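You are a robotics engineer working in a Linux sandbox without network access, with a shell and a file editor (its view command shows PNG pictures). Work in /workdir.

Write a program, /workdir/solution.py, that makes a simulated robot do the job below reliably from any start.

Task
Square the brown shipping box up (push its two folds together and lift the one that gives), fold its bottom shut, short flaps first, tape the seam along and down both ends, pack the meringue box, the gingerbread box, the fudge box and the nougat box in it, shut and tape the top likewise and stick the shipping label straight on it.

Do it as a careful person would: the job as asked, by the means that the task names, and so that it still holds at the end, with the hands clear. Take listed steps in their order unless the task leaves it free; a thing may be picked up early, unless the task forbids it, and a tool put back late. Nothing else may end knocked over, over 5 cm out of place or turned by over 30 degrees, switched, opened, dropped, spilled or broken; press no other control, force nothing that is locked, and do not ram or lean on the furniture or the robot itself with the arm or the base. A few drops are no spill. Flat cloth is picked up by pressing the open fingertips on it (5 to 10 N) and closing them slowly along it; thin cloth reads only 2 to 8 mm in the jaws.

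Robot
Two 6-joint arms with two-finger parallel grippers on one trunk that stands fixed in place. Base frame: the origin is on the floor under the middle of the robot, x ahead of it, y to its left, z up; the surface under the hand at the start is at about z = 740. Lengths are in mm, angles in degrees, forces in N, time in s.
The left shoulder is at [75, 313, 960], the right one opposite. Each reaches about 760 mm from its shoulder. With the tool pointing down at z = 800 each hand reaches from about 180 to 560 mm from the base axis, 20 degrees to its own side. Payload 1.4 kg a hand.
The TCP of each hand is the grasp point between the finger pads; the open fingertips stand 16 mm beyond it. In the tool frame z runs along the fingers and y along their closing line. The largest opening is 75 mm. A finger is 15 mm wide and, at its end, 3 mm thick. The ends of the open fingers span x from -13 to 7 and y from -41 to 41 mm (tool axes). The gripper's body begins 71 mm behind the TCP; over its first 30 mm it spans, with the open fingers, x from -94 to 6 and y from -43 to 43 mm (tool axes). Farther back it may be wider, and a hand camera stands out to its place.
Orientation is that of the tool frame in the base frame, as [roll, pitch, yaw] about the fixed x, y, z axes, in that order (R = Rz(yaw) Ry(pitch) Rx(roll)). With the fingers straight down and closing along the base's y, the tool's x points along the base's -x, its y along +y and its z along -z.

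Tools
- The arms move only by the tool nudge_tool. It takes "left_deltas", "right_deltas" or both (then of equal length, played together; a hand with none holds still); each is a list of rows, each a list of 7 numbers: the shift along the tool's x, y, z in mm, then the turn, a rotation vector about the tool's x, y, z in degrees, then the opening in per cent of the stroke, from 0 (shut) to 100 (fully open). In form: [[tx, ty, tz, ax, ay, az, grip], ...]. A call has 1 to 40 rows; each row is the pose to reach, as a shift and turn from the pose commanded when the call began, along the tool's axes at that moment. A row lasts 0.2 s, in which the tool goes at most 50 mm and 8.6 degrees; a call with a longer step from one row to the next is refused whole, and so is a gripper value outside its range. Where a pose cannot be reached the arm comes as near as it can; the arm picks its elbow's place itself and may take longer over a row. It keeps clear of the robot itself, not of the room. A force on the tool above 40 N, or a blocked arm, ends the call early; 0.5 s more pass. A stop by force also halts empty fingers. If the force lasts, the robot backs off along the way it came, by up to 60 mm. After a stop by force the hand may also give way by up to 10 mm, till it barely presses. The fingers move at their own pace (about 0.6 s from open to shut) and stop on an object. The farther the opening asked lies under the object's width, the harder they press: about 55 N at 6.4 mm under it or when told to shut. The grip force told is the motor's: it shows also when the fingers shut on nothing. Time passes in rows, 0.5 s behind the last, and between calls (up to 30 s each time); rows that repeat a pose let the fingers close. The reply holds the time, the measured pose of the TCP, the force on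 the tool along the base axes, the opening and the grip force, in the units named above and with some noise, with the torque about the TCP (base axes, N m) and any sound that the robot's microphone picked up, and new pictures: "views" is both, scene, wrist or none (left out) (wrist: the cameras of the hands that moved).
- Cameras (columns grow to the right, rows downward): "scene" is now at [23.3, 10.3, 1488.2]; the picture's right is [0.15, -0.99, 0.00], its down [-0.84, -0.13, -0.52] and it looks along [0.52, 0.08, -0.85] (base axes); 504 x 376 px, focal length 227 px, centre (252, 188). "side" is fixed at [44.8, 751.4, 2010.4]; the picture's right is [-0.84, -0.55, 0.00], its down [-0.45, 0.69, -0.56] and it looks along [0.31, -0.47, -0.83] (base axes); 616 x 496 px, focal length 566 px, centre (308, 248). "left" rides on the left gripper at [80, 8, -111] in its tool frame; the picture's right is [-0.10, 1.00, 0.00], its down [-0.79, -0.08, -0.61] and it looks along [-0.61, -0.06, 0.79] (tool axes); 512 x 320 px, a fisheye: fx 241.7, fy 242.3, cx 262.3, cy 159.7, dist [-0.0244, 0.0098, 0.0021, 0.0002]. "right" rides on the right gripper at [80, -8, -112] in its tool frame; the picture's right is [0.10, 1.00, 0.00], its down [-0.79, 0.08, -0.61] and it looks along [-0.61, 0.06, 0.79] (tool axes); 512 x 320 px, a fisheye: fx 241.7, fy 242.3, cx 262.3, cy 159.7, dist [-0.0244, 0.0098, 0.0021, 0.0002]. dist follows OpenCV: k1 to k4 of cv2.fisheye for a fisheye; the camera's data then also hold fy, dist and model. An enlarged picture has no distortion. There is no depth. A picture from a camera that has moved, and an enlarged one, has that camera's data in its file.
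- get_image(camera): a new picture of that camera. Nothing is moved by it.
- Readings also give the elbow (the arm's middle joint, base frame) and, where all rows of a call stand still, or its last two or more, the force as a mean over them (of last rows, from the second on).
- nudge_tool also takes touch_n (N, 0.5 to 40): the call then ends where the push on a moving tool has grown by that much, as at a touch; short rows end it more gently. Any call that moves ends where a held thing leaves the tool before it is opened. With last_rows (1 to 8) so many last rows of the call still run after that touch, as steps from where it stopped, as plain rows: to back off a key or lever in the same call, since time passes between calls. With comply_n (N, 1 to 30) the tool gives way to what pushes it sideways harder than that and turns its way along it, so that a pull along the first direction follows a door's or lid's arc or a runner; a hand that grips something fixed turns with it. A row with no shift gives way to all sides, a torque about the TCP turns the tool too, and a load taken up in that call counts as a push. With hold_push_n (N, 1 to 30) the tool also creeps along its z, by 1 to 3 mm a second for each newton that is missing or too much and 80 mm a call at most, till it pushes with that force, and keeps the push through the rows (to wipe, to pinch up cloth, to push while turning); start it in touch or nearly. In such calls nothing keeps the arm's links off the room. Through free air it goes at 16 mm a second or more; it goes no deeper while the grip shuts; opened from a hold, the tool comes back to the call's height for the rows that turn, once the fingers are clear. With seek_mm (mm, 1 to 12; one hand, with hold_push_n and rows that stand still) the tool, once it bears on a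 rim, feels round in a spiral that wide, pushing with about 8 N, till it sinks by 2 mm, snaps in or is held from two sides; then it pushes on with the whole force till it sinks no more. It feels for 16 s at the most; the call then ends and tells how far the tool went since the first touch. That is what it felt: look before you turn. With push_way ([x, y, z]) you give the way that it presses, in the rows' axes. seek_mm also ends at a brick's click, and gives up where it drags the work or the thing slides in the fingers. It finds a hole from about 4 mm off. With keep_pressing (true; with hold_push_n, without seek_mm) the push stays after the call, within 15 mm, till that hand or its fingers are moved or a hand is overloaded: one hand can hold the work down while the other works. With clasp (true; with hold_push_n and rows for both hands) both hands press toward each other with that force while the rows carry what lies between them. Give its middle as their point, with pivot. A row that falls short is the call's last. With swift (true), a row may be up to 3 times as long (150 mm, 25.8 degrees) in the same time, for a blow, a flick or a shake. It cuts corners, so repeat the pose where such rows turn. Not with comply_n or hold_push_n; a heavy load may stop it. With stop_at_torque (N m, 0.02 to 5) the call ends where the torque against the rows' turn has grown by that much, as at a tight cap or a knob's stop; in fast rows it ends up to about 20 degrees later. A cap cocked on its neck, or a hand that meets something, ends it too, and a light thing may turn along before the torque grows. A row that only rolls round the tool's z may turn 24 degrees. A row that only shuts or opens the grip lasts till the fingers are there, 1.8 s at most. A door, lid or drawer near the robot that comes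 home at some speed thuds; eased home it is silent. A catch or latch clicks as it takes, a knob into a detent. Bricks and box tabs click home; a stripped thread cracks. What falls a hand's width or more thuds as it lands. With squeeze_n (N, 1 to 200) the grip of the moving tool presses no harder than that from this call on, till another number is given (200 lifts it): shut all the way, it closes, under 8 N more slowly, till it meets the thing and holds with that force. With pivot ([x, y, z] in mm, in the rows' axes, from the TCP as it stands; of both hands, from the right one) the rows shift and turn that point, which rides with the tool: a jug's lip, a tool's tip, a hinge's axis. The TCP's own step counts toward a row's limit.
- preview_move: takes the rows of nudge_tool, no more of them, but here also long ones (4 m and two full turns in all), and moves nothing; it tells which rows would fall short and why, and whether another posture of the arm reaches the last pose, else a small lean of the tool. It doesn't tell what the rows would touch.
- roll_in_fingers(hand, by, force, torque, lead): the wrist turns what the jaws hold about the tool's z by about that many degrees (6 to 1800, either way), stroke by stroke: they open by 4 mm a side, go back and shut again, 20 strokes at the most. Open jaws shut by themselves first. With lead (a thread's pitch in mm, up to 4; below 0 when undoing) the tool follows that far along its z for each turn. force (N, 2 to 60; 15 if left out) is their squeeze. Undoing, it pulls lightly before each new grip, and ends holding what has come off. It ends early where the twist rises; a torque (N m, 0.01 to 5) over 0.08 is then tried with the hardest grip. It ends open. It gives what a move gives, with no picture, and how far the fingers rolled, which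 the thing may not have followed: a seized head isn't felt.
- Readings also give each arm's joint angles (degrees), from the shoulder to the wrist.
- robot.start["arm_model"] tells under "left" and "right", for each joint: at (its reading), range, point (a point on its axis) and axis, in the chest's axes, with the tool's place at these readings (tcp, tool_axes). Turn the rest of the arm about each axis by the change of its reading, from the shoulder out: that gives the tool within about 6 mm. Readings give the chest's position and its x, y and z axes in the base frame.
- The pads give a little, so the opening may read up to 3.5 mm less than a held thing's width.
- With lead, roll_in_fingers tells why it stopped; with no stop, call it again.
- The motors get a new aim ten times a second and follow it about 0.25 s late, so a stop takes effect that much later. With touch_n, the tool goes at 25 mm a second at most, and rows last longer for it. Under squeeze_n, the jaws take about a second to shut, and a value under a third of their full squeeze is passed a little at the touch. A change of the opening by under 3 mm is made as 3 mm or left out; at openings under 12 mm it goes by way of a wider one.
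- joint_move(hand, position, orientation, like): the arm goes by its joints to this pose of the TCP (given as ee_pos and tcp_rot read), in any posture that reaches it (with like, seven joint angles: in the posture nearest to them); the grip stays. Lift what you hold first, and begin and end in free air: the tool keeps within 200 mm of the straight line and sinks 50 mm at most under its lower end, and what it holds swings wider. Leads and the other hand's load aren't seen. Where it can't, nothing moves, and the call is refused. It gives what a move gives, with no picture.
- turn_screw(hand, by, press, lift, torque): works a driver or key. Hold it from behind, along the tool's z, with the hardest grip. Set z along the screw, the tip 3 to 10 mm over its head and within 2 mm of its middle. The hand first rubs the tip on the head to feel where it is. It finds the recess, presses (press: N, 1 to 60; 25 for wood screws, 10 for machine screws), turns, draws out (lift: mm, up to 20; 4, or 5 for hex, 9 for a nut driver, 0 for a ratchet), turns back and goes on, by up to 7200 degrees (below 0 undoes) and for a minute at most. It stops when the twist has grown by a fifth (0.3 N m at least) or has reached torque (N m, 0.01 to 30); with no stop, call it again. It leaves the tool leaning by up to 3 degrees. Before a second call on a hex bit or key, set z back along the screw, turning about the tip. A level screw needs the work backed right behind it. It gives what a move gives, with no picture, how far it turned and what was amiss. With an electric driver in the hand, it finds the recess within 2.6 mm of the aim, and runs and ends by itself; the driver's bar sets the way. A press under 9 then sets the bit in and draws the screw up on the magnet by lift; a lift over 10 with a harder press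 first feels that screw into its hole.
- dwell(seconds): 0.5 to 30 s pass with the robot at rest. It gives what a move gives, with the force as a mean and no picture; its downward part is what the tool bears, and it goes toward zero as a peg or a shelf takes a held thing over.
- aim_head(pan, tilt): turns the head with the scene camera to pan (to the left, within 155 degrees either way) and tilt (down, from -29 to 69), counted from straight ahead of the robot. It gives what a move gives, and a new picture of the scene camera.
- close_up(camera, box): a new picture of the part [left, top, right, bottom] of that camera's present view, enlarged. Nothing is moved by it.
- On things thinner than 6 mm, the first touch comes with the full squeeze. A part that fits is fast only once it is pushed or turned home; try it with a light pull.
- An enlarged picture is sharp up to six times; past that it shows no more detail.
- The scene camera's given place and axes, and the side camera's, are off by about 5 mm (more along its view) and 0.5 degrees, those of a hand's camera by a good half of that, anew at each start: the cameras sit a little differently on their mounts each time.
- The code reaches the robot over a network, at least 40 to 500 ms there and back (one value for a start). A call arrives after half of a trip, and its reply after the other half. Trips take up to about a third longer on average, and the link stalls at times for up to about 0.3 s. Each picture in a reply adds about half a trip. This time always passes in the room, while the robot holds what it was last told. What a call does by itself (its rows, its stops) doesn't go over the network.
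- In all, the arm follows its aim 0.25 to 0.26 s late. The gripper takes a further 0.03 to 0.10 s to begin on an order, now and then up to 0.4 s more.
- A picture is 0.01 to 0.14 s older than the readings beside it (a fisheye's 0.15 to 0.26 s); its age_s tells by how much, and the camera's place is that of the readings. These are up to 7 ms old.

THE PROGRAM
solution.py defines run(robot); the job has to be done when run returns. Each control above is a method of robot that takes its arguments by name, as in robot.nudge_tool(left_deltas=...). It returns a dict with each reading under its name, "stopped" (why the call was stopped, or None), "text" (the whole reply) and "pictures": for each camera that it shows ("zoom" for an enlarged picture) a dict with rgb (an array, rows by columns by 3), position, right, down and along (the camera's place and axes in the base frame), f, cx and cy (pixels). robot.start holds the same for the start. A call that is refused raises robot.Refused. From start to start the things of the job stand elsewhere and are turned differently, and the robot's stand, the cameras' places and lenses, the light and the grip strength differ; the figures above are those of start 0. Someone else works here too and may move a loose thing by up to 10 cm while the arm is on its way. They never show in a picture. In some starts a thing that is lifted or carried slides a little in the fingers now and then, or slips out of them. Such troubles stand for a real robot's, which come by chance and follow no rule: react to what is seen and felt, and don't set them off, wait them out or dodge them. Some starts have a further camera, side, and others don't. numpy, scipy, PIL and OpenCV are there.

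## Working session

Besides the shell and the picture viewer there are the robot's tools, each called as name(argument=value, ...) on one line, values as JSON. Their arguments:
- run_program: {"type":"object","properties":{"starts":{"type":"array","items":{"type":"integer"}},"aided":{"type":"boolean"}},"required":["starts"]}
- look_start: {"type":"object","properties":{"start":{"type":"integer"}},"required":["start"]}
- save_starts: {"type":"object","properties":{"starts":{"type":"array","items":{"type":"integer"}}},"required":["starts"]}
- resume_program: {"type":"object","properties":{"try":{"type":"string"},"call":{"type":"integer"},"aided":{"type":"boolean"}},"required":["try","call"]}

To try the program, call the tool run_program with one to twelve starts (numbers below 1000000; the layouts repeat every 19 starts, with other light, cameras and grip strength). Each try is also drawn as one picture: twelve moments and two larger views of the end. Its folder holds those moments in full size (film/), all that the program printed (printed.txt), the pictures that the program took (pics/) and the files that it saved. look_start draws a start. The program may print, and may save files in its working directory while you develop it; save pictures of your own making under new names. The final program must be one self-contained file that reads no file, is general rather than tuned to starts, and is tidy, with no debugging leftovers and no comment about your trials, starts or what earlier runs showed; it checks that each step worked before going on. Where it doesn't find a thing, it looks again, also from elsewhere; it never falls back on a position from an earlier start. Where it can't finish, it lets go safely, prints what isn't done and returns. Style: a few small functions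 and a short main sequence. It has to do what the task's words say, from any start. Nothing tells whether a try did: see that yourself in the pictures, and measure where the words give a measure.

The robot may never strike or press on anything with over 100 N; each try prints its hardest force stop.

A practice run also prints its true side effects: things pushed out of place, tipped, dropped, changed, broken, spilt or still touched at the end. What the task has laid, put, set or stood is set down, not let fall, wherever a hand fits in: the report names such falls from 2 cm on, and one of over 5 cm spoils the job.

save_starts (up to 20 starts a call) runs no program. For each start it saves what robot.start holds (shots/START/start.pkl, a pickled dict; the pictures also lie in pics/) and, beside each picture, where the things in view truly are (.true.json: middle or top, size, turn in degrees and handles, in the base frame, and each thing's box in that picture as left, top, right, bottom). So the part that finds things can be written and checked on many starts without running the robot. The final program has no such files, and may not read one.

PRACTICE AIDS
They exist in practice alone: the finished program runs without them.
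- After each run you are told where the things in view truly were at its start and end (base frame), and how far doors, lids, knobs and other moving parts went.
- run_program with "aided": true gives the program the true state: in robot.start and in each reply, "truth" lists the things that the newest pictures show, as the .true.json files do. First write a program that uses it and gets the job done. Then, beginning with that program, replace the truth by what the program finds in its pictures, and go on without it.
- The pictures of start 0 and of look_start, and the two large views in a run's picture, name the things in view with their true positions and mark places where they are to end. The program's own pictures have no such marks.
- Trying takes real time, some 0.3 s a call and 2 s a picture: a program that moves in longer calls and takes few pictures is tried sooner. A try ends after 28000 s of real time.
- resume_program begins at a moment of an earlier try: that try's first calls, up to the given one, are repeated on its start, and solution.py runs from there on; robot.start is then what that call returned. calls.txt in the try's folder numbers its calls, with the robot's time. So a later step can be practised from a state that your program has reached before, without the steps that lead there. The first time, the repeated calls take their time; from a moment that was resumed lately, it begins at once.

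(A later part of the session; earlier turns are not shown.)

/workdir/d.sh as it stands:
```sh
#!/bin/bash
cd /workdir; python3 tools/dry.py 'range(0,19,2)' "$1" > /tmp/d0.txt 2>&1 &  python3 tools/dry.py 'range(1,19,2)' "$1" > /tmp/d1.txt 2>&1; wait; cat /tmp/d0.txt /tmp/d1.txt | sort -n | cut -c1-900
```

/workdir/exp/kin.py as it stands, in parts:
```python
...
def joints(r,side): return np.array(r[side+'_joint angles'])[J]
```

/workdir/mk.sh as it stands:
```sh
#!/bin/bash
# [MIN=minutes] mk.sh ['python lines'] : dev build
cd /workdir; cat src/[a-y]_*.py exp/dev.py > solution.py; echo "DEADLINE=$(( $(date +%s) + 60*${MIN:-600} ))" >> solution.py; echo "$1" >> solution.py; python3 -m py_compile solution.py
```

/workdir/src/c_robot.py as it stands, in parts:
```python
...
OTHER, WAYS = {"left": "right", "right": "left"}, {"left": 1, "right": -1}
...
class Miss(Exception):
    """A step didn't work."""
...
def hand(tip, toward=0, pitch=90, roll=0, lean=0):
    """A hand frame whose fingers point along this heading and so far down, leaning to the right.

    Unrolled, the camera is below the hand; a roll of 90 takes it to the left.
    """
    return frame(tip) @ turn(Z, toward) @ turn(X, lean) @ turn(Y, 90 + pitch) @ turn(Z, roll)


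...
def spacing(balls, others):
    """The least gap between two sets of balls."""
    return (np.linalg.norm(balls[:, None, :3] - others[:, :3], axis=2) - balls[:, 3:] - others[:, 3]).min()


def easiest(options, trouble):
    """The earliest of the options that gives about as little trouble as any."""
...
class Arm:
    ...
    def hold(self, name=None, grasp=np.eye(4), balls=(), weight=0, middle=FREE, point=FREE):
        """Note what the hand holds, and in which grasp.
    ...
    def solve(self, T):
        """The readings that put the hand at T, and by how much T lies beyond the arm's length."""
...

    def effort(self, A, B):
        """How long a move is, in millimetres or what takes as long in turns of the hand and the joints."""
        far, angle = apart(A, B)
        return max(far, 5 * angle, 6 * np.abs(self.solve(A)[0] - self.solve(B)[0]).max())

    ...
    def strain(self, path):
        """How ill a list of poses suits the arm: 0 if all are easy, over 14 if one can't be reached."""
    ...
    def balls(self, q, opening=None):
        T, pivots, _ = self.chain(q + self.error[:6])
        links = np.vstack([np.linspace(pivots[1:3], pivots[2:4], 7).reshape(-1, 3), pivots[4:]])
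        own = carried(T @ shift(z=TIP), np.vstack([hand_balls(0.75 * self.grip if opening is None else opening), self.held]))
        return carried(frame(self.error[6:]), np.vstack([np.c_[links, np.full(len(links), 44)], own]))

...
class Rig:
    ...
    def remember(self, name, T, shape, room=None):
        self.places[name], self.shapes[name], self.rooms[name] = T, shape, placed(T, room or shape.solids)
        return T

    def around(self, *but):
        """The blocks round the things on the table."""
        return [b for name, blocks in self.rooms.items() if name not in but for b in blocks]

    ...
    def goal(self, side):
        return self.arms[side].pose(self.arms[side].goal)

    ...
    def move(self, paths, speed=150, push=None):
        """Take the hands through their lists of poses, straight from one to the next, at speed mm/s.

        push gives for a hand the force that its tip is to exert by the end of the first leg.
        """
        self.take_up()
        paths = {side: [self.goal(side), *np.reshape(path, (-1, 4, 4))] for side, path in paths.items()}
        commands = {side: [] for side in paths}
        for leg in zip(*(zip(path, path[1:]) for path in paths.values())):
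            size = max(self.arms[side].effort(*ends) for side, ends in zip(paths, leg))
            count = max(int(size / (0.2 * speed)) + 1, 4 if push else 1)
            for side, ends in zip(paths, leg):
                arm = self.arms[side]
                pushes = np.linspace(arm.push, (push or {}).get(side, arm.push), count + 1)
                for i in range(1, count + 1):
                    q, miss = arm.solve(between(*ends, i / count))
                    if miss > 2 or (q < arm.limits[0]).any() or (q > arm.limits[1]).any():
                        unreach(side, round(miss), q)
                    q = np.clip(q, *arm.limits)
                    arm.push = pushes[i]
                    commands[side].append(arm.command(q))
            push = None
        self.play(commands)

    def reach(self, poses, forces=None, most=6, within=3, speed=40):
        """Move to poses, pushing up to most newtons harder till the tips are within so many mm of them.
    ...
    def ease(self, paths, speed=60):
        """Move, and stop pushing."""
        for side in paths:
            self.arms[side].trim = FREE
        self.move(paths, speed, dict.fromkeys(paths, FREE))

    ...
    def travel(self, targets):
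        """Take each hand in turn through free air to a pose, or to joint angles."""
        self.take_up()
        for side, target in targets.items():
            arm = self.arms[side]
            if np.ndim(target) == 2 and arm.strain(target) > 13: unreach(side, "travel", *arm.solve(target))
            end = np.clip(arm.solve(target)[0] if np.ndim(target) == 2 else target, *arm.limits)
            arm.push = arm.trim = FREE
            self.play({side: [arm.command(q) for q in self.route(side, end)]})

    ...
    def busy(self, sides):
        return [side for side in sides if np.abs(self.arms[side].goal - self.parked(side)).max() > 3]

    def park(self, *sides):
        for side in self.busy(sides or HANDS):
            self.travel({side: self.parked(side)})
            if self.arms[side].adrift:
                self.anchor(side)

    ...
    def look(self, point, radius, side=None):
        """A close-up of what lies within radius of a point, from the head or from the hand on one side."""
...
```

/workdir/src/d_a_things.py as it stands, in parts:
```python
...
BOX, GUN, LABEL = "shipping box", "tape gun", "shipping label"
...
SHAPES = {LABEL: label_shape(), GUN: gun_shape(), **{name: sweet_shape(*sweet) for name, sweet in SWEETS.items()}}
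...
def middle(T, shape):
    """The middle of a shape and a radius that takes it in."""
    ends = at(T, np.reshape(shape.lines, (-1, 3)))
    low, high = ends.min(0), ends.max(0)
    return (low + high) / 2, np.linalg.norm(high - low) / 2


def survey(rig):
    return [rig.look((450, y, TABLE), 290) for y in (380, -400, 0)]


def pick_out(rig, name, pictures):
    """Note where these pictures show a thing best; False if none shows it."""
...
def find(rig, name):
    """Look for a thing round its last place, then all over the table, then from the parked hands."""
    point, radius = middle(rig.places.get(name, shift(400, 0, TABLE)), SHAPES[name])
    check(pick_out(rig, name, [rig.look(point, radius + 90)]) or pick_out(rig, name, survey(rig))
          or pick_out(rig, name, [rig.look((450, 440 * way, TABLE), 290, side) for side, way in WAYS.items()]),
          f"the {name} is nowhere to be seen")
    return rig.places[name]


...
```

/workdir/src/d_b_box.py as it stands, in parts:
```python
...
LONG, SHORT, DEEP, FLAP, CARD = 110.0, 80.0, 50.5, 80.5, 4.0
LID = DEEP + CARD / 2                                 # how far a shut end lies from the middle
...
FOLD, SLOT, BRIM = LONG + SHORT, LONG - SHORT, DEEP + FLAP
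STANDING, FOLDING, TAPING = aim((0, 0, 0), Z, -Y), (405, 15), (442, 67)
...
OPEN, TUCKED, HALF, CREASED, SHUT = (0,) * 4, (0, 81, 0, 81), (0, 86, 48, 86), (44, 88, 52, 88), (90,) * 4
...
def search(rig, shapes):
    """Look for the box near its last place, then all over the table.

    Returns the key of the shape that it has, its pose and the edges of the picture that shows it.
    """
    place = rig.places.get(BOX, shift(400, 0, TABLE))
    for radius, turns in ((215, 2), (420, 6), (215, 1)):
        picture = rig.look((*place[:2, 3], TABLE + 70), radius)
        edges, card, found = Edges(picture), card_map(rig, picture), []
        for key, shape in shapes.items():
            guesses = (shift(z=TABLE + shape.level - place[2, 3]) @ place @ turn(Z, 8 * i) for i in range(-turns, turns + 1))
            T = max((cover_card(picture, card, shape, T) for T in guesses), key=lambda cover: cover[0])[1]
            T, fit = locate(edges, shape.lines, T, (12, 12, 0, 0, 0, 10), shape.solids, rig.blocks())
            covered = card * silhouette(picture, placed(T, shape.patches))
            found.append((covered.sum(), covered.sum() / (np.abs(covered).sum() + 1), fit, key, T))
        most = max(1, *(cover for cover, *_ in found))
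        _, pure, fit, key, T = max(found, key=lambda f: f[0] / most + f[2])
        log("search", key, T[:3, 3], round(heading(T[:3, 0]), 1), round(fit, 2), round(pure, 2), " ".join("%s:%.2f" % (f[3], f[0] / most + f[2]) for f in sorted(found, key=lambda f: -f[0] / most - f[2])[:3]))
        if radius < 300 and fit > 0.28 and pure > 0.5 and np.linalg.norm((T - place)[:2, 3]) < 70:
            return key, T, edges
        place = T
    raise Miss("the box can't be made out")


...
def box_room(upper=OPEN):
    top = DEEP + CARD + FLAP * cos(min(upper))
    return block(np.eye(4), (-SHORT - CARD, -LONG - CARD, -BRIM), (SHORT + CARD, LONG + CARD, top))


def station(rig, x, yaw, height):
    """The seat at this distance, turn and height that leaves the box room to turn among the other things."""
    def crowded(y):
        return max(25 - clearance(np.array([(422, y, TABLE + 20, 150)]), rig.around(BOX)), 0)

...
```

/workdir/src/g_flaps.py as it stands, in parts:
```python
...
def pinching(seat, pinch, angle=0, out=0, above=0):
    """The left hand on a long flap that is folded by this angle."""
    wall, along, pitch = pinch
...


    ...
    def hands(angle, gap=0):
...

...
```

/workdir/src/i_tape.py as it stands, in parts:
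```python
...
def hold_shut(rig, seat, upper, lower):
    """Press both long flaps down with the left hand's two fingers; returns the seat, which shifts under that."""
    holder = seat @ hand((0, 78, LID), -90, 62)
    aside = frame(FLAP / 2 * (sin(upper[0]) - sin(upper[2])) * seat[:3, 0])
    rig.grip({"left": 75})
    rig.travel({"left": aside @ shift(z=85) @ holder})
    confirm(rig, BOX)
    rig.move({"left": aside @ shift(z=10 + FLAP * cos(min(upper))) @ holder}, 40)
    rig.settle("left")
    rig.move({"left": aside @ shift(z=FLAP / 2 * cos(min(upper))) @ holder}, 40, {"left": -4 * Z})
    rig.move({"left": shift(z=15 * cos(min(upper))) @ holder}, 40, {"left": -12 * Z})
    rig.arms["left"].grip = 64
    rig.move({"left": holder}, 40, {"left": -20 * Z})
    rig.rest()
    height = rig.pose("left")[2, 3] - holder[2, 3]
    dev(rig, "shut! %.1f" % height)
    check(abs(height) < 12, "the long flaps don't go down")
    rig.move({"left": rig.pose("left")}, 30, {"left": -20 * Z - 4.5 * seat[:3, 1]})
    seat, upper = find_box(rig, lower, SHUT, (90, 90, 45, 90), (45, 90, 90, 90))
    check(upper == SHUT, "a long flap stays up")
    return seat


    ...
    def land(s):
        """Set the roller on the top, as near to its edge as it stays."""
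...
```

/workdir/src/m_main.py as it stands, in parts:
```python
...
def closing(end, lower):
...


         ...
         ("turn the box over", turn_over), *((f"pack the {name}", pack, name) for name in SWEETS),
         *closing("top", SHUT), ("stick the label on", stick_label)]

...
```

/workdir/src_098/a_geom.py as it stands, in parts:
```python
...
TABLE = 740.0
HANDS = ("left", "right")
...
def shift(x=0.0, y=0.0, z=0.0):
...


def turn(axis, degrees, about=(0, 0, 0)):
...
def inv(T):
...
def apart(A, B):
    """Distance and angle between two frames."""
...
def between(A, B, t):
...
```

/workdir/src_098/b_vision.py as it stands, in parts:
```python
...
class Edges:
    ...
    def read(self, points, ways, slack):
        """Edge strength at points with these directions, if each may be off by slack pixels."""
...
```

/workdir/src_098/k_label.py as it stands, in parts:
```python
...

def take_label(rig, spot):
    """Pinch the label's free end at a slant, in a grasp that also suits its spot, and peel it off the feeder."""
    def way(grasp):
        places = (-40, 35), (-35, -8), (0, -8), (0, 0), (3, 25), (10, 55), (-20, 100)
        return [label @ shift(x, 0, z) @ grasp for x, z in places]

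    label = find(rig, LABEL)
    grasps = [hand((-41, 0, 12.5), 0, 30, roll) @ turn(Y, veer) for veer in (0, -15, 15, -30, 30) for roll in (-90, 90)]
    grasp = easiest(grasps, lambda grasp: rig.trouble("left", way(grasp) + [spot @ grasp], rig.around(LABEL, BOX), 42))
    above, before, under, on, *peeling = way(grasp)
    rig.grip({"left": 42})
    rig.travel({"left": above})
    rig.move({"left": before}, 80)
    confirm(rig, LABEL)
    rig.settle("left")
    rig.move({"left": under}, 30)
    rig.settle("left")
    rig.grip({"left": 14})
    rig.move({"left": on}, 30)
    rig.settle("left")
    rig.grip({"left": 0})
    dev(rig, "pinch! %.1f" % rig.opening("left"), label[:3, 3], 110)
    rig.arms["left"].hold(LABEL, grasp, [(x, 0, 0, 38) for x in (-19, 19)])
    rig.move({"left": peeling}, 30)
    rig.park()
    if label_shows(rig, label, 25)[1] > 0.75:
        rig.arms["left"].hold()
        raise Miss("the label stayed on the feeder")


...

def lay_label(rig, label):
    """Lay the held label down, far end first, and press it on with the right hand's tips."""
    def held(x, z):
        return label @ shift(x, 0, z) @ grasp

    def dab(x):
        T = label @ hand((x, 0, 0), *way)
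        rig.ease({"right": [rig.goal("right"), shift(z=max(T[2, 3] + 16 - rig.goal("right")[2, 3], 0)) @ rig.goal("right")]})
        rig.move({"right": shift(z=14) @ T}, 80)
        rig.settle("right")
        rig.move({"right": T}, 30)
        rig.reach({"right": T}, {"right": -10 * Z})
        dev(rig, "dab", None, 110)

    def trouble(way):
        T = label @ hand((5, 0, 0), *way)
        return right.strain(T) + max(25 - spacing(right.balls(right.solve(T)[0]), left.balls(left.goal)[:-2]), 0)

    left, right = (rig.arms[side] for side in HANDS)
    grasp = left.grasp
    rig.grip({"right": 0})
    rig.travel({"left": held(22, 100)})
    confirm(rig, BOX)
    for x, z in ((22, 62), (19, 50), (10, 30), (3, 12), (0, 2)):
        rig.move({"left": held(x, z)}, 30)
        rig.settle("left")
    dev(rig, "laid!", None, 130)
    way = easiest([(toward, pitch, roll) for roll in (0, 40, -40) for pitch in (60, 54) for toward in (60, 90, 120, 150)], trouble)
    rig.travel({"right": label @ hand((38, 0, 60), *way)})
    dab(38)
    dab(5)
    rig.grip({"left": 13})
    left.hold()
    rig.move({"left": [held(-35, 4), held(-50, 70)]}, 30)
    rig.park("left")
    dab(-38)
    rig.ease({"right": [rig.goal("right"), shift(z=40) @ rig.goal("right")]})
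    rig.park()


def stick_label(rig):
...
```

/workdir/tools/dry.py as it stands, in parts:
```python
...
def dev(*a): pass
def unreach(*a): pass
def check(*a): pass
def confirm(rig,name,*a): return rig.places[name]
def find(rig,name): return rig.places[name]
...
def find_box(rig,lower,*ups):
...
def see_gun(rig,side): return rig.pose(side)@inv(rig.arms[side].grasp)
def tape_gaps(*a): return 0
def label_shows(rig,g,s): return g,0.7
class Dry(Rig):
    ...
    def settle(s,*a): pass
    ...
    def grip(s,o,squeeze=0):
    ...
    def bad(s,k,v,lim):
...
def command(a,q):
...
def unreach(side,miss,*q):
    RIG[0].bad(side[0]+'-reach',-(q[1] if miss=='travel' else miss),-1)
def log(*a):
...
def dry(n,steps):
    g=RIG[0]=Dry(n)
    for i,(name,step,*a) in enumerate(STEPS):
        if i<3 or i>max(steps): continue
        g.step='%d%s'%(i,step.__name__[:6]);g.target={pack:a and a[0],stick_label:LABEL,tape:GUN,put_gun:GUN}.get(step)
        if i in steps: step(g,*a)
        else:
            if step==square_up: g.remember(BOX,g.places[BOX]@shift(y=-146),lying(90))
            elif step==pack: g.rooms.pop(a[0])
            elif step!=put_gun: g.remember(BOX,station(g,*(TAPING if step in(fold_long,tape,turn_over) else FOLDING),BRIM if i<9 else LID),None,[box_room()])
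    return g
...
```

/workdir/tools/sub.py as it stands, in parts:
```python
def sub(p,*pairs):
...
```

```bash
cd /workdir; python3 - <<'EOF'
exec(open('/workdir/tools/sub.py').read())
sub('src/i_tape.py','''    seat, upper = find_box(rig, lower, SHUT, (90, 90, 45, 90), (45, 90, 90, 90))
    check(upper == SHUT, "a long flap stays up")
    return seat
''','''    return find_box(rig, lower, SHUT)[0]
''')
sub('src/d_b_box.py','pure > 0.5','pure > 0.3')
sub('src/c_robot.py','''    def effort(self, A, B):''','''    def joints(self, T):
        """The readings that bring the hand to T, or nearly so."""
        q, beyond = self.solve(T)
        near = np.clip(q, *self.limits)
        if beyond > 2 or (near != q).any(): unreach("", round(beyond), q)
        check(beyond < 30 and np.abs(near - q).max() < 20, "an arm can't get there")
        return near

    def effort(self, A, B):''',
'''                    q, miss = arm.solve(between(*ends, i / count))
                    if miss > 2 or (q < arm.limits[0]).any() or (q > arm.limits[1]).any():
                        unreach(side, round(miss), q)
                    q = np.clip(q, *arm.limits)
                    arm.push = pushes[i]
                    commands[side].append(arm.command(q))
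''','''                    arm.push = pushes[i]
                    commands[side].append(arm.command(arm.joints(between(*ends, i / count))))
''','''            if np.ndim(target) == 2 and arm.strain(target) > 13: unreach(side, "travel", *arm.solve(target))
            end = np.clip(arm.solve(target)[0] if np.ndim(target) == 2 else target, *arm.limits)
''','''            end = arm.joints(target) if np.ndim(target) == 2 else target
''')
sub('src/d_a_things.py','''    """Look for a thing round its last place, then all over the table, then from the parked hands."""
    point, radius = middle(rig.places.get(name, shift(400, 0, TABLE)), SHAPES[name])
    check(pick_out(rig, name, [rig.look(point, radius + 90)]) or pick_out(rig, name, survey(rig))
          or''','''    """Look for a thing round its last place and then all over the table, from the head and from the parked hands."""
    point, radius = middle(rig.places.get(name, shift(400, 0, TABLE)), SHAPES[name])
    check(any(pick_out(rig, name, [rig.look(point, radius + 100, side)]) for side in (None, HANDS[int(point[1] < 0)]))
          or pick_out(rig, name, survey(rig))
          or''')
s=open('src/k_label.py').read()
s=s[:s.index('def lay_label')]+'''def lay_label(rig, label):
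    """Lay the held label down, far end first; the fingers stay on its near end."""
    grasp = rig.arms["left"].grasp
    rig.travel({"left": label @ shift(22, 0, 100) @ grasp})
    confirm(rig, BOX)
    for x, z in ((22, 62), (19, 50), (10, 30), (3, 12), (0, 2)):
        rig.move({"left": label @ shift(x, 0, z) @ grasp}, 30)
        rig.settle("left")
    rig.arms["left"].hold()
    dev(rig, "laid!", None, 130)


def press_label(rig, label):
    """Press the label on with the right hand's tips; the left hand lets go of it on the way."""
    def dab(x):
        T = label @ hand((x, 0, 0), *way)
        rig.move({"right": shift(z=14) @ T}, 80)
        rig.settle("right")
        rig.move({"right": T}, 30)
        rig.reach({"right": T}, {"right": -10 * Z})
        dev(rig, "dab", None, 110)

    def lift(height):
        rig.ease({"right": [rig.goal("right"), shift(z=height) @ rig.goal("right")]})

    def trouble(way):
        T = label @ hand((5, 0, 0), *way)
        return right.strain(T) + max(25 - spacing(right.balls(right.solve(T)[0]), left.balls(left.goal)), 0)

    left, right = (rig.arms[side] for side in HANDS)
    way = easiest([(toward, pitch, roll) for roll in (0, 40, -40) for pitch in (60, 54) for toward in (60, 90, 120, 150)], trouble)
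    rig.grip({"right": 0})
    rig.travel({"right": label @ hand((38, 0, 60), *way)})
    dab(38)
    lift(16)
    dab(5)
    if rig.busy(["left"]):
        rig.grip({"left": 13})
        rig.move({"left": [label @ shift(x, 0, z) @ inv(label) @ rig.goal("left") for x, z in ((-35, 2), (-50, 68))]}, 30)
        rig.park("left")
    lift(16)
    dab(-38)
    lift(40)
    rig.park()


def stick_label(rig):
    """Stick the label that the left hand holds on the left half of the top, along the seam."""
    spot = find_box(rig, SHUT, SHUT)[0] @ LABELLED
    if rig.arms["left"].thing == LABEL:
        lay_label(rig, spot)
    press_label(rig, spot)
    spot = find_box(rig, SHUT, SHUT)[0] @ LABELLED
    label, fit = label_shows(rig, spot, 25)
    check(fit > 0.6 and apart(label, spot)[1] < 8, "the label doesn't lie straight on the box")
'''
s=s.replace('''def take_label(rig, spot):''','''LABELLED = shift(SHORT / 2, 0, LID) @ turn(Z, -90)    # the label's place in the box's seat


def take_label(rig):''').replace('''    label = find(rig, LABEL)
''','''    label, spot = find(rig, LABEL), rig.places[BOX] @ LABELLED
''').replace('''    rig.arms["left"].hold(LABEL, grasp, [(x, 0, 0, 38) for x in (-19, 19)])
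    rig.move({"left": peeling}, 30)
    rig.park()
    if label_shows(rig, label, 25)[1] > 0.75:
        rig.arms["left"].hold()
        raise Miss("the label stayed on the feeder")
''','''    rig.arms["left"].hold(LABEL, grasp, [(x, 0, 0, 38) for x in (-19, 19)])
    rig.move({"left": peeling}, 30)
    rig.park()
    if label_shows(rig, label, 12)[1] > 0.78:
        rig.arms["left"].hold()
        raise Miss("the label stayed on the feeder")
''').replace('''    above, before, under, on, *peeling = way(grasp)
''','''    above, before, under, on, *peeling = way(grasp)
''')
open('src/k_label.py','w').write(s)
sub('src/k_label.py','''    label, spot = find(rig, LABEL), rig''','''    if rig.arms["left"].thing == LABEL:
        return
    label, spot = find(rig, LABEL), rig''')
sub('src/m_main.py','''*closing("top", SHUT), ("stick the label on", stick_label)]''','''*closing("top", SHUT), ("take the label", take_label), ("stick the label on", stick_label)]''')
sub('tools/dry.py','stick_label:LABEL','take_label:LABEL','def tape_gaps(*a): return 0','''def tape_gaps(rig,*a):
    rig.tg=getattr(rig,'tg',0)+(rig.step[1:5]=='turn');return 20*(rig.step[1:5]=='turn' and rig.tg>1)''',"RIG[0].bad(side[0]+'-reach',-(q[1] if miss=='travel' else miss),-1)","RIG[0].bad('reach',-miss,-1)")
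EOF
E=8 ./d.sh 'range(3,20)'
```

```text
0 7tape r-easel -32 lift_gun:64; 8put_gu r-easel -34 put_gun:92; 12pack r-easel -0 take_sweet:36; 16tape r-easel -32 lift_gun:64; 17put_gu r-easel -34 put_gun:92 ['0 2 0 0 0', '[470.  53.] 0.0 54 2', '0 2 0 0 0', '0 2 0 0 0']
1  ['0 6 0 0 0', '[455.  76.] 0.0 30 6', '0 6 0 0 0', '0 6 0 0 0']
2 3square r-tap 5 prise:123 ['3square  16', '0 16 0 0 0', '[455.  43.] 0.0 138 16', '0 16 0 0 0', '3square [25, 92, 16] 13']
3 9turn_o l-shi 3 upend:42 ['0 0 0 0 0', '[470.  -1.] 0.0 19 0', '0 0 0 0 0', '0 0 0 0 0']
4 9turn_o l-shi -22 upend:42 ['0 0 3 0 0', '[455. -50.] 0.0 114 3', '0 0 3 0 0', '0 0 3 0 0']
5 9turn_o l-shi -28 upend:39 ['3square  15', '3 3 2 0 0', '[440. -47.] -8.0 156 14', '3 3 2 0 0']
6 9turn_o l-shi -28 upend:39; 16tape r-limit 0 roll:69 ['3square  24', '2 0 3 7 7', '[440. -78.] -8.0 90 23', '2 0 3 7 7']
7  ['3square  10', '0 2 0 0 27', '[455.  80.] 0.0 64 10', '0 2 0 0 27']
8 7tape r-easel -19 lift_gun:64; 8put_gu r-easel -22 put_gun:92; 16tape r-easel -19 lift_gun:64; 17put_gu r-easel -22 put_gun:92 ['0 0 0 0 0', '[455. -97.] 0.0 52 0', '0 0 0 0 0', '0 0 0 0 0']
9  ['0 0 0 0 0', '[455.  77.] 0.0 77 0', '0 0 0 0 0', '0 0 0 0 0']
10  ['0 3 0 0 0', '[455.  42.] 0.0 190 3', '0 3 0 0 0', '0 3 0 0 0', '13pack [78, -20, 0] 12']
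11  ['0 0 0 0 0', '[455.  62.] 0.0 39 0', '0 0 0 0 0', '0 0 0 0 0']
12 9turn_o l-shi -10 upend:26 ['0 0 0 0 0', '[455. -40.] 0.0 30 0', '0 0 0 0 0', '0 0 0 0 0']
13 9turn_o l-shi 3 upend:42 ['3square  19', '0 9 0 0 32', '[455.  -4.] 0.0 153 18', '0 9 0 0 32']
14 9turn_o l-shi -0 upend:25 ['1 0 0 0 0', '[455.   3.] -8.0 16 1', '1 0 0 0 0', '1 0 0 0 0']
15 3square l-gin 6 erect:167 ['3square  10', '0 0 9 0 0', '[455.  62.] 0.0 38 9', '0 0 9 0 0']
16 9turn_o l-shi -22 upend:42 ['0 0 0 0 0', '[455. -55.] 0.0 26 0', '0 0 0 0 0', '0 0 0 0 0']
17 7tape r-easel -66 lift_gun:64; 8put_gu r-easel -69 put_gun:92; 9turn_o l-shi 0 upend:42; 16tape r-easel -66 lift_gun:64; 17put_gu r-easel -69 put_gun:92 ['0 2 0 2 6', '[470. -22.] 0.0 23 6', '0 2 0 2 6', '0 2 0 0 0']
18  ['0 3 0 0 0', '[455.  38.] 0.0 113 3', '0 3 0 0 0', '0 3 0 0 0']
```

```bash
cd /workdir; cat > /tmp/s2.py <<'EOF'
import sys;sys.argv=['x']
exec(open('/workdir/tools/dry.py').read())
def P(T,gap,w,side='left'): return T@turn(X,-90*WAYS[side])@hand((0,0,SHORT+CARD+1+gap),*w)
for n in (3,4,5,6,12,14,16,17):
    g=RIG[0]=Dry(n)
    seat=station(g,*TAPING,BRIM)@turn(Z,-90);spot=station(g,417,67,LID)@turn(Z,-90)
    hold=seat@shift(-22,0,-37);land=spot@shift(25,0,39);ab=land@shift(-75)
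    def H(T,h): return shift(z=TABLE+h-T[2,3])@T
    groups={'hold':[(hold,0),(hold,14)],'high':[(H(between(hold,ab,.6),179),0),(H(ab,179),0),(H(land,139),0)],'land':[(land,0),(land,14)]}
    print(n,seat[:2,3],g.places[LABEL][:2,3])
    for k,G in groups.items():
        R=[]
        for t in range(-30,150,15):
            for p in (60,66,115):
                for l in (-8,0,8):
                    w=(t,p,0,l);Ps=[P(T,gap,w) for T,gap in G]
                    R.append((round(g.trouble('left',Ps,g.around(BOX),0)),round(g.arms['left'].strain(Ps)),t,p,l))
        print('  ',k,sorted(R)[:7])
EOF
python3 /tmp/s2.py
```

```text
3 [442.  -5.] [482. 305.]
   hold [(4, 0, 30, 60, 8), (5, 0, 45, 60, 8), (7, 0, 15, 60, 8), (7, 0, 45, 66, 8), (7, 0, 60, 60, 8), (8, 0, 30, 66, 8), (8, 0, 60, 60, 0)]
   high [(0, 0, 15, 60, 8), (0, 0, 30, 60, 0), (0, 0, 30, 60, 8), (0, 0, 30, 66, 8), (0, 0, 45, 60, -8), (0, 0, 45, 60, 0), (0, 0, 45, 60, 8)]
   land [(0, 0, 30, 60, 8), (0, 0, 45, 60, 8), (0, 0, 60, 60, 8), (0, 0, 75, 60, 0), (0, 0, 90, 60, -8), (4, 0, 45, 66, 8), (4, 0, 60, 60, 0)]
4 [442.  -5.] [483. 250.]
   hold [(26, 0, 15, 60, 8), (29, 0, 30, 60, 8), (31, 0, 45, 60, 8), (31, 0, 60, 60, 8), (31, 4, 0, 60, 8), (32, 3, 15, 66, 8), (34, 8, 0, 66, 8)]
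   high [(0, 0, 15, 60, 8), (0, 0, 30, 60, 0), (0, 0, 30, 60, 8), (0, 0, 30, 66, 8), (0, 0, 45, 60, 0), (0, 0, 45, 60, 8), (0, 0, 45, 66, 8)]
   land [(28, 0, 15, 60, 8), (28, 0, 30, 66, 8), (28, 2, 0, 60, 8), (28, 2, 15, 66, 8), (30, 0, 90, 60, -8), (30, 6, 0, 66, 8), (31, 0, 30, 60, 8)]
5 [442.  -5.] [543. 224.]
   hold [(26, 0, 15, 60, 8), (26, 4, 0, 60, 8), (28, 0, 90, 60, -8), (29, 0, 30, 60, 8), (31, 0, 45, 60, 8), (32, 0, 60, 60, 8), (32, 3, 15, 66, 8)]
   high [(0, 0, 15, 60, 8), (0, 0, 30, 60, 0), (0, 0, 30, 60, 8), (0, 0, 30, 66, 8), (0, 0, 45, 60, 0), (0, 0, 45, 60, 8), (0, 0, 45, 66, 8)]
   land [(28, 0, 15, 60, 8), (29, 2, 0, 60, 8), (31, 0, 30, 60, 8), (33, 0, 45, 60, 8), (34, 0, 60, 60, 8), (34, 2, 15, 66, 8), (34, 6, 0, 66, 8)]
6 [442. -35.] [535. 182.]
   hold [(23, 0, 0, 60, 8), (26, 0, 15, 60, 8), (28, 0, 90, 60, -8), (29, 0, 30, 60, 8), (29, 5, 0, 66, 8), (31, 0, 45, 60, 8), (31, 2, 15, 66, 8)]
   high [(0, 0, 0, 60, 8), (0, 0, 15, 60, 0), (0, 0, 15, 60, 8), (0, 0, 30, 60, 0), (0, 0, 30, 60, 8), (0, 0, 30, 66, 8), (0, 0, 45, 60, 0)]
   land [(27, 0, 0, 60, 8), (28, 0, 15, 60, 8), (30, 4, 0, 66, 8), (31, 0, 30, 60, 8), (33, 0, 45, 60, 8), (33, 1, 15, 66, 8), (34, 0, 60, 60, 8)]
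12 [442.  -5.] [485. 272.]
   hold [(19, 0, 45, 66, 8), (20, 0, 15, 60, 8), (20, 0, 30, 66, 8), (21, 0, 30, 60, 8), (22, 3, 15, 66, 8), (24, 0, 90, 66, -8), (25, 0, 45, 60, 8)]
   high [(0, 0, 15, 60, 8), (0, 0, 30, 60, 0), (0, 0, 30, 60, 8), (0, 0, 30, 66, 8), (0, 0, 45, 60, -8), (0, 0, 45, 60, 0), (0, 0, 45, 60, 8)]
   land [(2, 0, 45, 60, 8), (5, 0, 30, 60, 8), (5, 0, 60, 60, 8), (7, 0, 45, 66, 8), (10, 0, 15, 60, 8), (10, 0, 30, 66, 8), (14, 0, 45, 60, 0)]
14 [442.  -5.] [528. 296.]
   hold [(8, 0, 15, 60, 8), (8, 0, 30, 66, 8), (8, 0, 45, 66, 8), (8, 0, 75, 60, -8), (9, 0, 30, 60, 8), (9, 0, 60, 60, 0), (9, 0, 75, 60, 0)]
   high [(0, 0, 15, 60, 8), (0, 0, 30, 60, 0), (0, 0, 30, 60, 8), (0, 0, 30, 66, 8), (0, 0, 45, 60, -8), (0, 0, 45, 60, 0), (0, 0, 45, 60, 8)]
   land [(0, 0, 45, 60, 8), (0, 0, 60, 60, 8), (1, 0, 30, 60, 8), (1, 0, 90, 60, -8), (3, 0, 75, 60, 0), (6, 0, 60, 60, 0), (7, 0, 15, 60, 8)]
16 [442.  -5.] [483. 250.]
   hold [(26, 0, 15, 60, 8), (29, 0, 30, 60, 8), (31, 0, 45, 60, 8), (31, 0, 60, 60, 8), (31, 4, 0, 60, 8), (32, 3, 15, 66, 8), (34, 8, 0, 66, 8)]
   high [(0, 0, 15, 60, 8), (0, 0, 30, 60, 0), (0, 0, 30, 60, 8), (0, 0, 30, 66, 8), (0, 0, 45, 60, 0), (0, 0, 45, 60, 8), (0, 0, 45, 66, 8)]
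   land [(28, 0, 15, 60, 8), (28, 0, 30, 66, 8), (28, 2, 0, 60, 8), (28, 2, 15, 66, 8), (30, 0, 90, 60, -8), (30, 6, 0, 66, 8), (31, 0, 30, 60, 8)]
17 [442. -15.] [609. 227.]
   hold [(0, 0, 15, 60, 8), (0, 0, 30, 60, 0), (0, 0, 30, 60, 8), (0, 0, 45, 60, -8), (0, 0, 45, 60, 0), (0, 0, 45, 60, 8), (0, 0, 60, 60, -8)]
   high [(0, 0, 15, 60, 8), (0, 0, 30, 60, 0), (0, 0, 30, 60, 8), (0, 0, 30, 66, 8), (0, 0, 45, 60, -8), (0, 0, 45, 60, 0), (0, 0, 45, 60, 8)]
   land [(2, 0, 60, 60, 8), (3, 0, 30, 60, 0), (4, 0, 45, 60, 0), (4, 0, 45, 60, 8), (5, 0, 30, 60, 8), (6, 2, 15, 60, 0), (8, 0, 90, 60, -8)]
```

```bash
cd /workdir; cat > /tmp/s2.py <<'EOF'
import sys;sys.argv=['x']
exec(open('/workdir/tools/dry.py').read())
def P(T,gap,w,side='left'): return T@turn(X,-90*WAYS[side])@hand((0,0,SHORT+CARD+1+gap),*w)
FAM={'left':[(t,p,0,8) for t,p in((22,61),(45,61),(0,61))],'right':[(-30,61,0,-8),(30,112,0,-7),(-10,61,0,-8)]}
for n in (0,3,4,5,6,7,9,12,14,17):
    g=RIG[0]=Dry(n)
    print(n,g.places[LABEL][:2,3],g.places[GUN][:2,3].round())
    for x in (390,420):
      out=[]
      for yaw in (67,76,85,94):
        seat=station(g,x+25,yaw,BRIM)@turn(Z,-90);spot=station(g,x,yaw,LID)@turn(Z,-90)
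        hold=seat@shift(-22,0,-37);land=spot@shift(25,0,39);ab=land@shift(-75)
        def H(T,h): return shift(z=TABLE+h-T[2,3])@T
        G=[(hold,0),(hold,14),(H(ab,179),0),(H(land,139),0),(land,0),(land,14)]
        out.append((yaw,[[round(g.trouble(h,[P(T,gap,w,h) for T,gap in G],g.around(BOX),0)) for w in FAM[h]] for h in HANDS]))
      print('  ',x,*out)
EOF
python3 /tmp/s2.py
```

```text
0 [512. 390.] [ 471. -218.]
   390 (67, [[0, 0, 4], [21, 0, 44]]) (76, [[0, 0, 0], [7, 0, 30]]) (85, [[0, 0, 13], [3, 0, 15]]) (94, [[0, 2, 27], [3, 23, 0]])
   420 (67, [[0, 0, 5], [12, 0, 34]]) (76, [[0, 0, 0], [3, 0, 22]]) (85, [[0, 0, 7], [3, 0, 8]]) (94, [[0, 0, 19], [3, 48, 0]])
3 [482. 305.] [ 324. -348.]
   390 (67, [[4, 1, 20], [21, 0, 44]]) (76, [[5, 6, 16], [7, 0, 30]]) (85, [[4, 4, 17], [0, 0, 15]]) (94, [[0, 0, 27], [0, 23, 0]])
   420 (67, [[5, 5, 20], [12, 0, 34]]) (76, [[9, 10, 17], [1, 0, 22]]) (85, [[9, 9, 23], [0, 0, 8]]) (94, [[9, 7, 29], [0, 48, 0]])
4 [483. 250.] [ 292. -367.]
   390 (67, [[31, 35, 30], [21, 0, 44]]) (76, [[31, 35, 27], [7, 0, 30]]) (85, [[30, 29, 38], [0, 0, 15]]) (94, [[9, 14, 27], [0, 23, 0]])
   420 (67, [[31, 35, 31], [12, 0, 34]]) (76, [[31, 35, 29], [1, 0, 22]]) (85, [[31, 35, 34], [0, 0, 8]]) (94, [[24, 29, 44], [0, 48, 0]])
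5 [543. 224.] [ 353. -343.]
   390 (67, [[31, 35, 29], [21, 0, 44]]) (76, [[17, 27, 20], [7, 0, 30]]) (85, [[1, 8, 13], [0, 0, 15]]) (94, [[0, 0, 27], [0, 23, 0]])
   420 (67, [[31, 35, 31], [12, 0, 34]]) (76, [[31, 35, 25], [1, 0, 22]]) (85, [[17, 25, 20], [0, 0, 8]]) (94, [[0, 4, 19], [0, 48, 0]])
6 [535. 182.] [ 401. -407.]
   390 (67, [[31, 35, 25], [20, 0, 46]]) (76, [[17, 26, 19], [8, 0, 29]]) (85, [[0, 6, 14], [0, 3, 12]]) (94, [[0, 0, 27], [0, 31, 0]])
   420 (67, [[31, 35, 28], [11, 0, 35]]) (76, [[31, 35, 24], [1, 0, 20]]) (85, [[17, 23, 22], [0, 10, 5]]) (94, [[0, 3, 20], [0, 57, 0]])
7 [564. 388.] [ 414. -250.]
   390 (67, [[0, 0, 7], [20, 0, 42]]) (76, [[0, 0, 0], [6, 0, 30]]) (85, [[0, 0, 12], [0, 0, 16]]) (94, [[0, 0, 26], [0, 17, 1]])
   420 (67, [[0, 0, 7], [12, 0, 32]]) (76, [[0, 0, 0], [0, 0, 22]]) (85, [[0, 0, 5], [1, 0, 9]]) (94, [[0, 0, 19], [11, 36, 6]])
9 [647. 377.] [ 421. -226.]
   390 (67, [[0, 0, 4], [21, 0, 44]]) (76, [[0, 0, 0], [10, 0, 30]]) (85, [[0, 0, 13], [3, 0, 15]]) (94, [[0, 0, 27], [3, 23, 0]])
   420 (67, [[0, 0, 5], [15, 0, 34]]) (76, [[0, 0, 0], [3, 0, 22]]) (85, [[0, 0, 7], [3, 0, 8]]) (94, [[0, 0, 19], [3, 48, 1]])
12 [485. 272.] [ 420. -330.]
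   390 (67, [[28, 32, 26], [21, 0, 44]]) (76, [[31, 27, 25], [7, 0, 30]]) (85, [[8, 11, 26], [0, 0, 15]]) (94, [[0, 1, 27], [0, 23, 0]])
   420 (67, [[19, 22, 27], [12, 0, 34]]) (76, [[28, 32, 26], [1, 0, 22]]) (85, [[31, 28, 31], [0, 0, 8]]) (94, [[9, 13, 30], [0, 48, 0]])
14 [528. 296.] [ 383. -285.]
   390 (67, [[3, 1, 17], [21, 0, 44]]) (76, [[0, 0, 3], [7, 0, 30]]) (85, [[0, 0, 13], [0, 0, 15]]) (94, [[0, 0, 27], [8, 23, 5]])
   420 (67, [[9, 10, 20], [12, 0, 34]]) (76, [[8, 8, 16], [1, 0, 22]]) (85, [[5, 3, 12], [4, 0, 11]]) (94, [[0, 0, 19], [11, 48, 6]])
17 [609. 227.] [ 505. -290.]
   390 (67, [[0, 0, 3], [21, 0, 45]]) (76, [[0, 0, 0], [7, 0, 30]]) (85, [[0, 0, 14], [0, 0, 14]]) (94, [[0, 2, 27], [0, 26, 0]])
   420 (67, [[12, 5, 20], [12, 0, 35]]) (76, [[0, 0, 0], [1, 0, 22]]) (85, [[0, 0, 7], [0, 2, 7]]) (94, [[0, 0, 20], [0, 51, 0]])
```

```bash
cd /workdir; cat > src/f_clasp.py <<'EOF'

# ---------------------------------------------------------------- turning the box over

def clasping(seat, along, height, gap=0):
    """The hands with their pads on the long walls, so far along the seam from the middle and so high over the table."""
    T = shift(z=TABLE + height - seat[2, 3]) @ seat @ turn(Z, -90) @ shift(along)
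    return {side: T @ turn(X, -90 * way) @ hand((0, 0, SHORT + CARD + 1 + gap), 26 * way, 61, lean=8 * way)
            for side, way in WAYS.items()}


def carry(rig, seat, along, height):
    """Take the box along between the tips, which are kept in line."""
    rig.reach(clasping(seat, along, height), {side: -6 * way * seat[:3, 0] for side, way in WAYS.items()}, most=4, within=5)
    dev(rig, "carry %d" % height)


def clasp(rig, seat, along, height):
    rig.move(clasping(seat, along, height, 14), 100)
    rig.move(clasping(seat, along, height, 7), 60)
    rig.settle(*HANDS)
    carry(rig, seat, along, height)


def unclasp(rig, seat, along, height):
    rig.move(clasping(seat, along, height - 5), 30)
    dev(rig, "down!")
    rig.ease(clasping(seat, along, height - 2))
    rig.move(clasping(seat, along, height, 14), 80)


def upend(rig, seat):
    """Clasp the box low and off its middle, and lift it, so that it swings round; land it over its lowest edge."""
    clasp(rig, seat, -22, 94)
    for along, height in ((-25, 118), (-32, 142), (-45, 179), (-65, 179), (-50, 164), (10, 139), (10, 110)):
        carry(rig, seat, along, height)
    unclasp(rig, seat, 10, 91)
    rig.move(clasping(seat, 10, 160, 35), 100)


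def turn_over(rig):
    """Carry the box to where the hands have room, and turn it end over end onto its taped bottom."""
    def bottom_up():
        return tape_gaps(rig, find_box(rig, OPEN, SHUT)[0]) < 12

    if bottom_up():
        seat, spot = rig.places[BOX], station(rig, *TURNING, BRIM)
        rig.grip(dict.fromkeys(HANDS, 0))
        rig.travel(clasping(seat, 0, 215, 35))
        confirm(rig, BOX)
        clasp(rig, seat, 0, 162)
        for part in (0, 0.5, 1):
            carry(rig, between(seat, spot, part), 0, 168)
        unclasp(rig, spot, 0, 162)
        upend(rig, rig.remember(BOX, spot, rig.shapes[BOX], [box_room()]))
        rig.park()
        check(not bottom_up(), "the box doesn't swing round")
    find_box(rig, SHUT, OPEN)
EOF
sed -i 's/^STANDING, FOLDING, TAPING = .*/STANDING = aim((0, 0, 0), Z, -Y)\nFOLDING, TAPING, TURNING = (405, 15), (442, 67), (402, 94)   # distance and turn of the box for each kind of work/' src/d_b_box.py
E=8 ./d.sh 'range(9,11)'
```

```text
0 9turn_o r-tap 4 unclasp:25 
1 9turn_o r-tap 5 unclasp:25 
2 9turn_o r-tap -4 unclasp:25 
3  
4 9turn_o l-shi 3 unclasp:25 
5  
6 10pack reach -7 take_flap:22; 10pack l-limit 0 take_flap:22 
7  
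8 10pack reach -7 take_flap:22; 10pack l-limit 0 take_flap:22 
9 9turn_o r-tap 4 unclasp:25 
10 9turn_o r-tap -4 unclasp:25 
11 9turn_o r-tap -4 unclasp:25 
12  
13  
14 9turn_o r-tap 5 unclasp:28 
15 9turn_o r-tap -4 unclasp:25 
16 9turn_o l-shi 3 unclasp:25 
17  
18 9turn_o r-tap -4 unclasp:25 
```

```bash
cd /workdir; cat > /tmp/s2.py <<'EOF'
import sys;sys.argv=['x']
exec(open('/workdir/tools/dry.py').read())
def P(seat,along,height,gap,w,side): return shift(z=TABLE+height-seat[2,3])@seat@turn(Z,-90)@shift(along)@turn(X,-90*WAYS[side])@hand((0,0,SHORT+CARD+1+gap),*w)
for n in (2,4,6,9,10):
    g=RIG[0]=Dry(n)
    print(n)
    for x,yaw in ((402,94),(385,90),(385,96)):
        spot=station(g,x,yaw,BRIM);seat=station(g,*TAPING,BRIM)
        G=[(seat,0,215,35),(seat,0,162,0),(spot,-22,94,0),(spot,-22,94,14),(spot,-65,179,0),(spot,10,86,0),(spot,10,91,14),(spot,10,160,35)]
        print(' ',x,yaw,[[round(g.trouble(h,[P(*a,(t*w,61,0,l*w),h) for a in G],g.around(BOX),0)) for t,l in((15,10),(26,8),(26,11),(40,8),(40,11),(55,8))] for h,w in WAYS.items()],
          [(a,p,round(g.arms['left'].strain([pinching(shift(10,0,-78)@spot,(0,a,p),0,15,55),pinching(shift(10,0,-78)@spot,(0,a,p))]))) for a,p in((25,62),(25,55),(45,62),(45,55),(5,62))])
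EOF
python3 /tmp/s2.py
```

```text
2
  402 94 [[5, 0, 0, 0, 4, 20], [9, 16, 9, 22, 13, 31]] [(25, 62, 2), (25, 55, 0), (45, 62, 0), (45, 55, 0), (5, 62, 5)]
  385 90 [[2, 0, 0, 0, 4, 20], [10, 16, 9, 22, 13, 31]] [(25, 62, 0), (25, 55, 0), (45, 62, 0), (45, 55, 0), (5, 62, 0)]
  385 96 [[13, 5, 3, 0, 4, 20], [9, 16, 9, 22, 13, 31]] [(25, 62, 2), (25, 55, 0), (45, 62, 1), (45, 55, 0), (5, 62, 4)]
4
  402 94 [[12, 9, 10, 14, 16, 36], [0, 0, 0, 4, 1, 12]] [(25, 62, 2), (25, 55, 0), (45, 62, 0), (45, 55, 0), (5, 62, 5)]
  385 90 [[6, 6, 7, 12, 15, 33], [1, 0, 0, 4, 1, 12]] [(25, 62, 0), (25, 55, 0), (45, 62, 0), (45, 55, 0), (5, 62, 0)]
  385 96 [[13, 5, 3, 0, 4, 20], [0, 0, 0, 4, 1, 12]] [(25, 62, 2), (25, 55, 0), (45, 62, 1), (45, 55, 0), (5, 62, 4)]
6
  402 94 [[7, 0, 0, 0, 0, 12], [0, 0, 0, 0, 0, 7]] [(25, 62, 27), (25, 55, 2), (45, 62, 22), (45, 55, 0), (5, 62, 35)]
  385 90 [[4, 0, 0, 0, 0, 12], [1, 0, 0, 0, 0, 7]] [(25, 62, 5), (25, 55, 0), (45, 62, 2), (45, 55, 0), (5, 62, 17)]
  385 96 [[14, 6, 1, 0, 0, 12], [0, 0, 0, 0, 0, 7]] [(25, 62, 27), (25, 55, 4), (45, 62, 19), (45, 55, 3), (5, 62, 32)]
9
  402 94 [[5, 0, 0, 0, 4, 20], [1, 8, 1, 14, 5, 23]] [(25, 62, 2), (25, 55, 0), (45, 62, 0), (45, 55, 0), (5, 62, 5)]
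  385 90 [[2, 0, 0, 0, 4, 20], [2, 8, 1, 14, 5, 23]] [(25, 62, 0), (25, 55, 0), (45, 62, 0), (45, 55, 0), (5, 62, 0)]
  385 96 [[13, 5, 3, 0, 4, 20], [1, 8, 1, 14, 5, 23]] [(25, 62, 2), (25, 55, 0), (45, 62, 1), (45, 55, 0), (5, 62, 4)]
10
  402 94 [[5, 0, 0, 0, 4, 20], [9, 16, 9, 22, 13, 31]] [(25, 62, 2), (25, 55, 0), (45, 62, 0), (45, 55, 0), (5, 62, 5)]
  385 90 [[2, 0, 0, 0, 4, 20], [6, 10, 5, 14, 8, 19]] [(25, 62, 0), (25, 55, 0), (45, 62, 0), (45, 55, 0), (5, 62, 0)]
  385 96 [[13, 5, 3, 0, 4, 20], [8, 15, 9, 20, 13, 27]] [(25, 62, 2), (25, 55, 0), (45, 62, 1), (45, 55, 0), (5, 62, 4)]
```

```bash
cd /workdir; sed -i 's/(402, 94)/(390, 90)/' src/d_b_box.py; sed -i 's/26 \* way, 61, lean=8 \* way/23 * way, 61, lean=10 * way/; s/clasp(rig, seat, -22, 94)/clasp(rig, seat, -22, 96)/; s/(-45, 179), (-65, 179), (-50, 164), (10, 139), (10, 110))/(-42, 179), (-58, 179), (-43, 164), (17, 139), (17, 110))/; s/unclasp(rig, seat, 10, 91)/unclasp(rig, seat, 17, 91)/; s/clasping(seat, 10, 160, 35)/clasping(seat, 17, 160, 35)/' src/f_clasp.py; E=8 ./d.sh 'range(9,11)' | awk 'NF>1'; ./mk.sh 'RESUME=("098_start2",9);TRIES=1;LAST=9;ALL={"turn_over"}'
```

```text
2 9turn_o r-tap 1 unclasp:25 
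4 9turn_o l-shi -5 unclasp:25 
10 9turn_o r-tap 2 unclasp:25 
11 9turn_o r-tap 1 unclasp:25 
15 9turn_o r-tap 1 unclasp:25 
16 9turn_o l-shi -5 unclasp:25 
18 9turn_o r-tap 1 unclasp:25 
```

resume_program(try="098_start2", call=549, aided=true)

```text
start 2: the program ran to its end; ended at 1269 s after 65 calls; force stops 0; side effects: none; picture: runs/109_start2/film.png
truly, at the start (base frame, mm): meringue box middle [299.0, 331.0, 761.0], turned 21.0 degrees; brown shipping box inside top [312.0, 129.0, 823.0], turned -83.0 degrees; gingerbread box middle [307.0, 452.0, 757.0], turned -174.0 degrees; fudge box middle [294.0, -393.0, 755.0], turned -6.0 degrees; nougat box middle [421.0, -422.0, 754.0], turned -126.0 degrees; shipping label middle [443.0, 361.0, 815.0], turned -109.0 degrees; label feeder middle [467.0, 353.0, 777.0], turned -109.0 degrees; brown shipping box left wall middle [352.0, 164.0, 748.0], turned to 2.0 degrees (shut 90.0, open 0.0); brown shipping box left top flap middle [439.0, 174.0, 748.0], turned to 0.0 degrees (shut 90.0, open 0.0); brown shipping box left bottom flap middle [266.0, 154.0, 748.0], turned to 0.0 degrees (shut 90.0, open 0.0); red tape gun middle [415.0, -233.0, 769.0], turned -13.0 degrees; short toadstool stem middle [348.0, -620.0, 777.0], turned -90.0 degrees; brown shipping box front top flap middle [447.0, 145.0, 742.0], turned to 0.0 degrees (shut 90.0, open 0.0); brown shipping box front bottom flap middle [265.0, 124.0, 742.0], turned to 0.0 degrees (shut 90.0, open 0.0); chocolate fir middle [448.0, -620.0, 795.0], turned -90.0 degrees; tall toadstool stem middle [398.0, -670.0, 788.0], turned -90.0 degrees
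truly, at the end (base frame, mm): brown shipping box middle [534.0, -73.0, 871.0], turned 13.0 degrees; meringue box middle [299.0, 331.0, 761.0], turned 21.0 degrees; brown shipping box inside top [515.0, 7.0, 916.0], turned 13.0 degrees; gingerbread box middle [307.0, 452.0, 757.0], turned -174.0 degrees; fudge box middle [294.0, -393.0, 755.0], turned -6.0 degrees; nougat box middle [421.0, -422.0, 754.0], turned -126.0 degrees; shipping label middle [443.0, 361.0, 815.0], turned -109.0 degrees; short toadstool stem middle [348.0, -620.0, 777.0], turned -90.0 degrees; chocolate fir middle [448.0, -620.0, 795.0], turned -90.0 degrees; tall toadstool stem middle [398.0, -670.0, 788.0], turned -90.0 degrees; label feeder middle [467.0, 353.0, 777.0], turned -109.0 degrees; chocolate fir middle [448.0, -670.0, 795.0], turned -90.0 degrees; short toadstool stem middle [348.0, -720.0, 777.0], turned -90.0 degrees; cake pillar middle [498.0, -620.0, 801.0], turned -90.0 degrees; cake pillar middle [498.0, -670.0, 801.0], turned -90.0 degrees; drying block middle [423.0, -695.0, 754.0], turned -90.0 degrees
truly, parts that move: brown shipping box left wall turns from 90 (shut) to 0 (open) degrees: 2 at the start, 2 to 89 on the way, 89 at the end; brown shipping box left top flap turns from 90 (shut) to 0 (open) degrees: 0 at the start, 0 to 0 on the way, 0 at the end; brown shipping box left bottom flap turns from 90 (shut) to 0 (open) degrees: 0 at the start, 0 to 90 on the way, 89.7 at the end; brown shipping box front top flap turns from 90 (shut) to 0 (open) degrees: 0 at the start, 0 to 0.9 on the way, 0.8 at the end; brown shipping box front bottom flap turns from 90 (shut) to 0 (open) degrees: 0 at the start, 0 to 90.1 on the way, 89.9 at the end; brown shipping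 box back bottom flap turns from 90 (shut) to 0 (open) degrees: 90.3 at the start, 89.9 to 90.3 on the way, 89.9 at the end; brown shipping box back wall turns from 90 (shut) to 0 (open) degrees: 91 at the start, 91 to 91 on the way, 91 at the end; brown shipping box right bottom flap turns from 90 (shut) to 0 (open) degrees: 90 at the start, 89.7 to 90 on the way, 89.7 at the end
Stopped, because the box doesn't swing round. Not done: turn the box over
```

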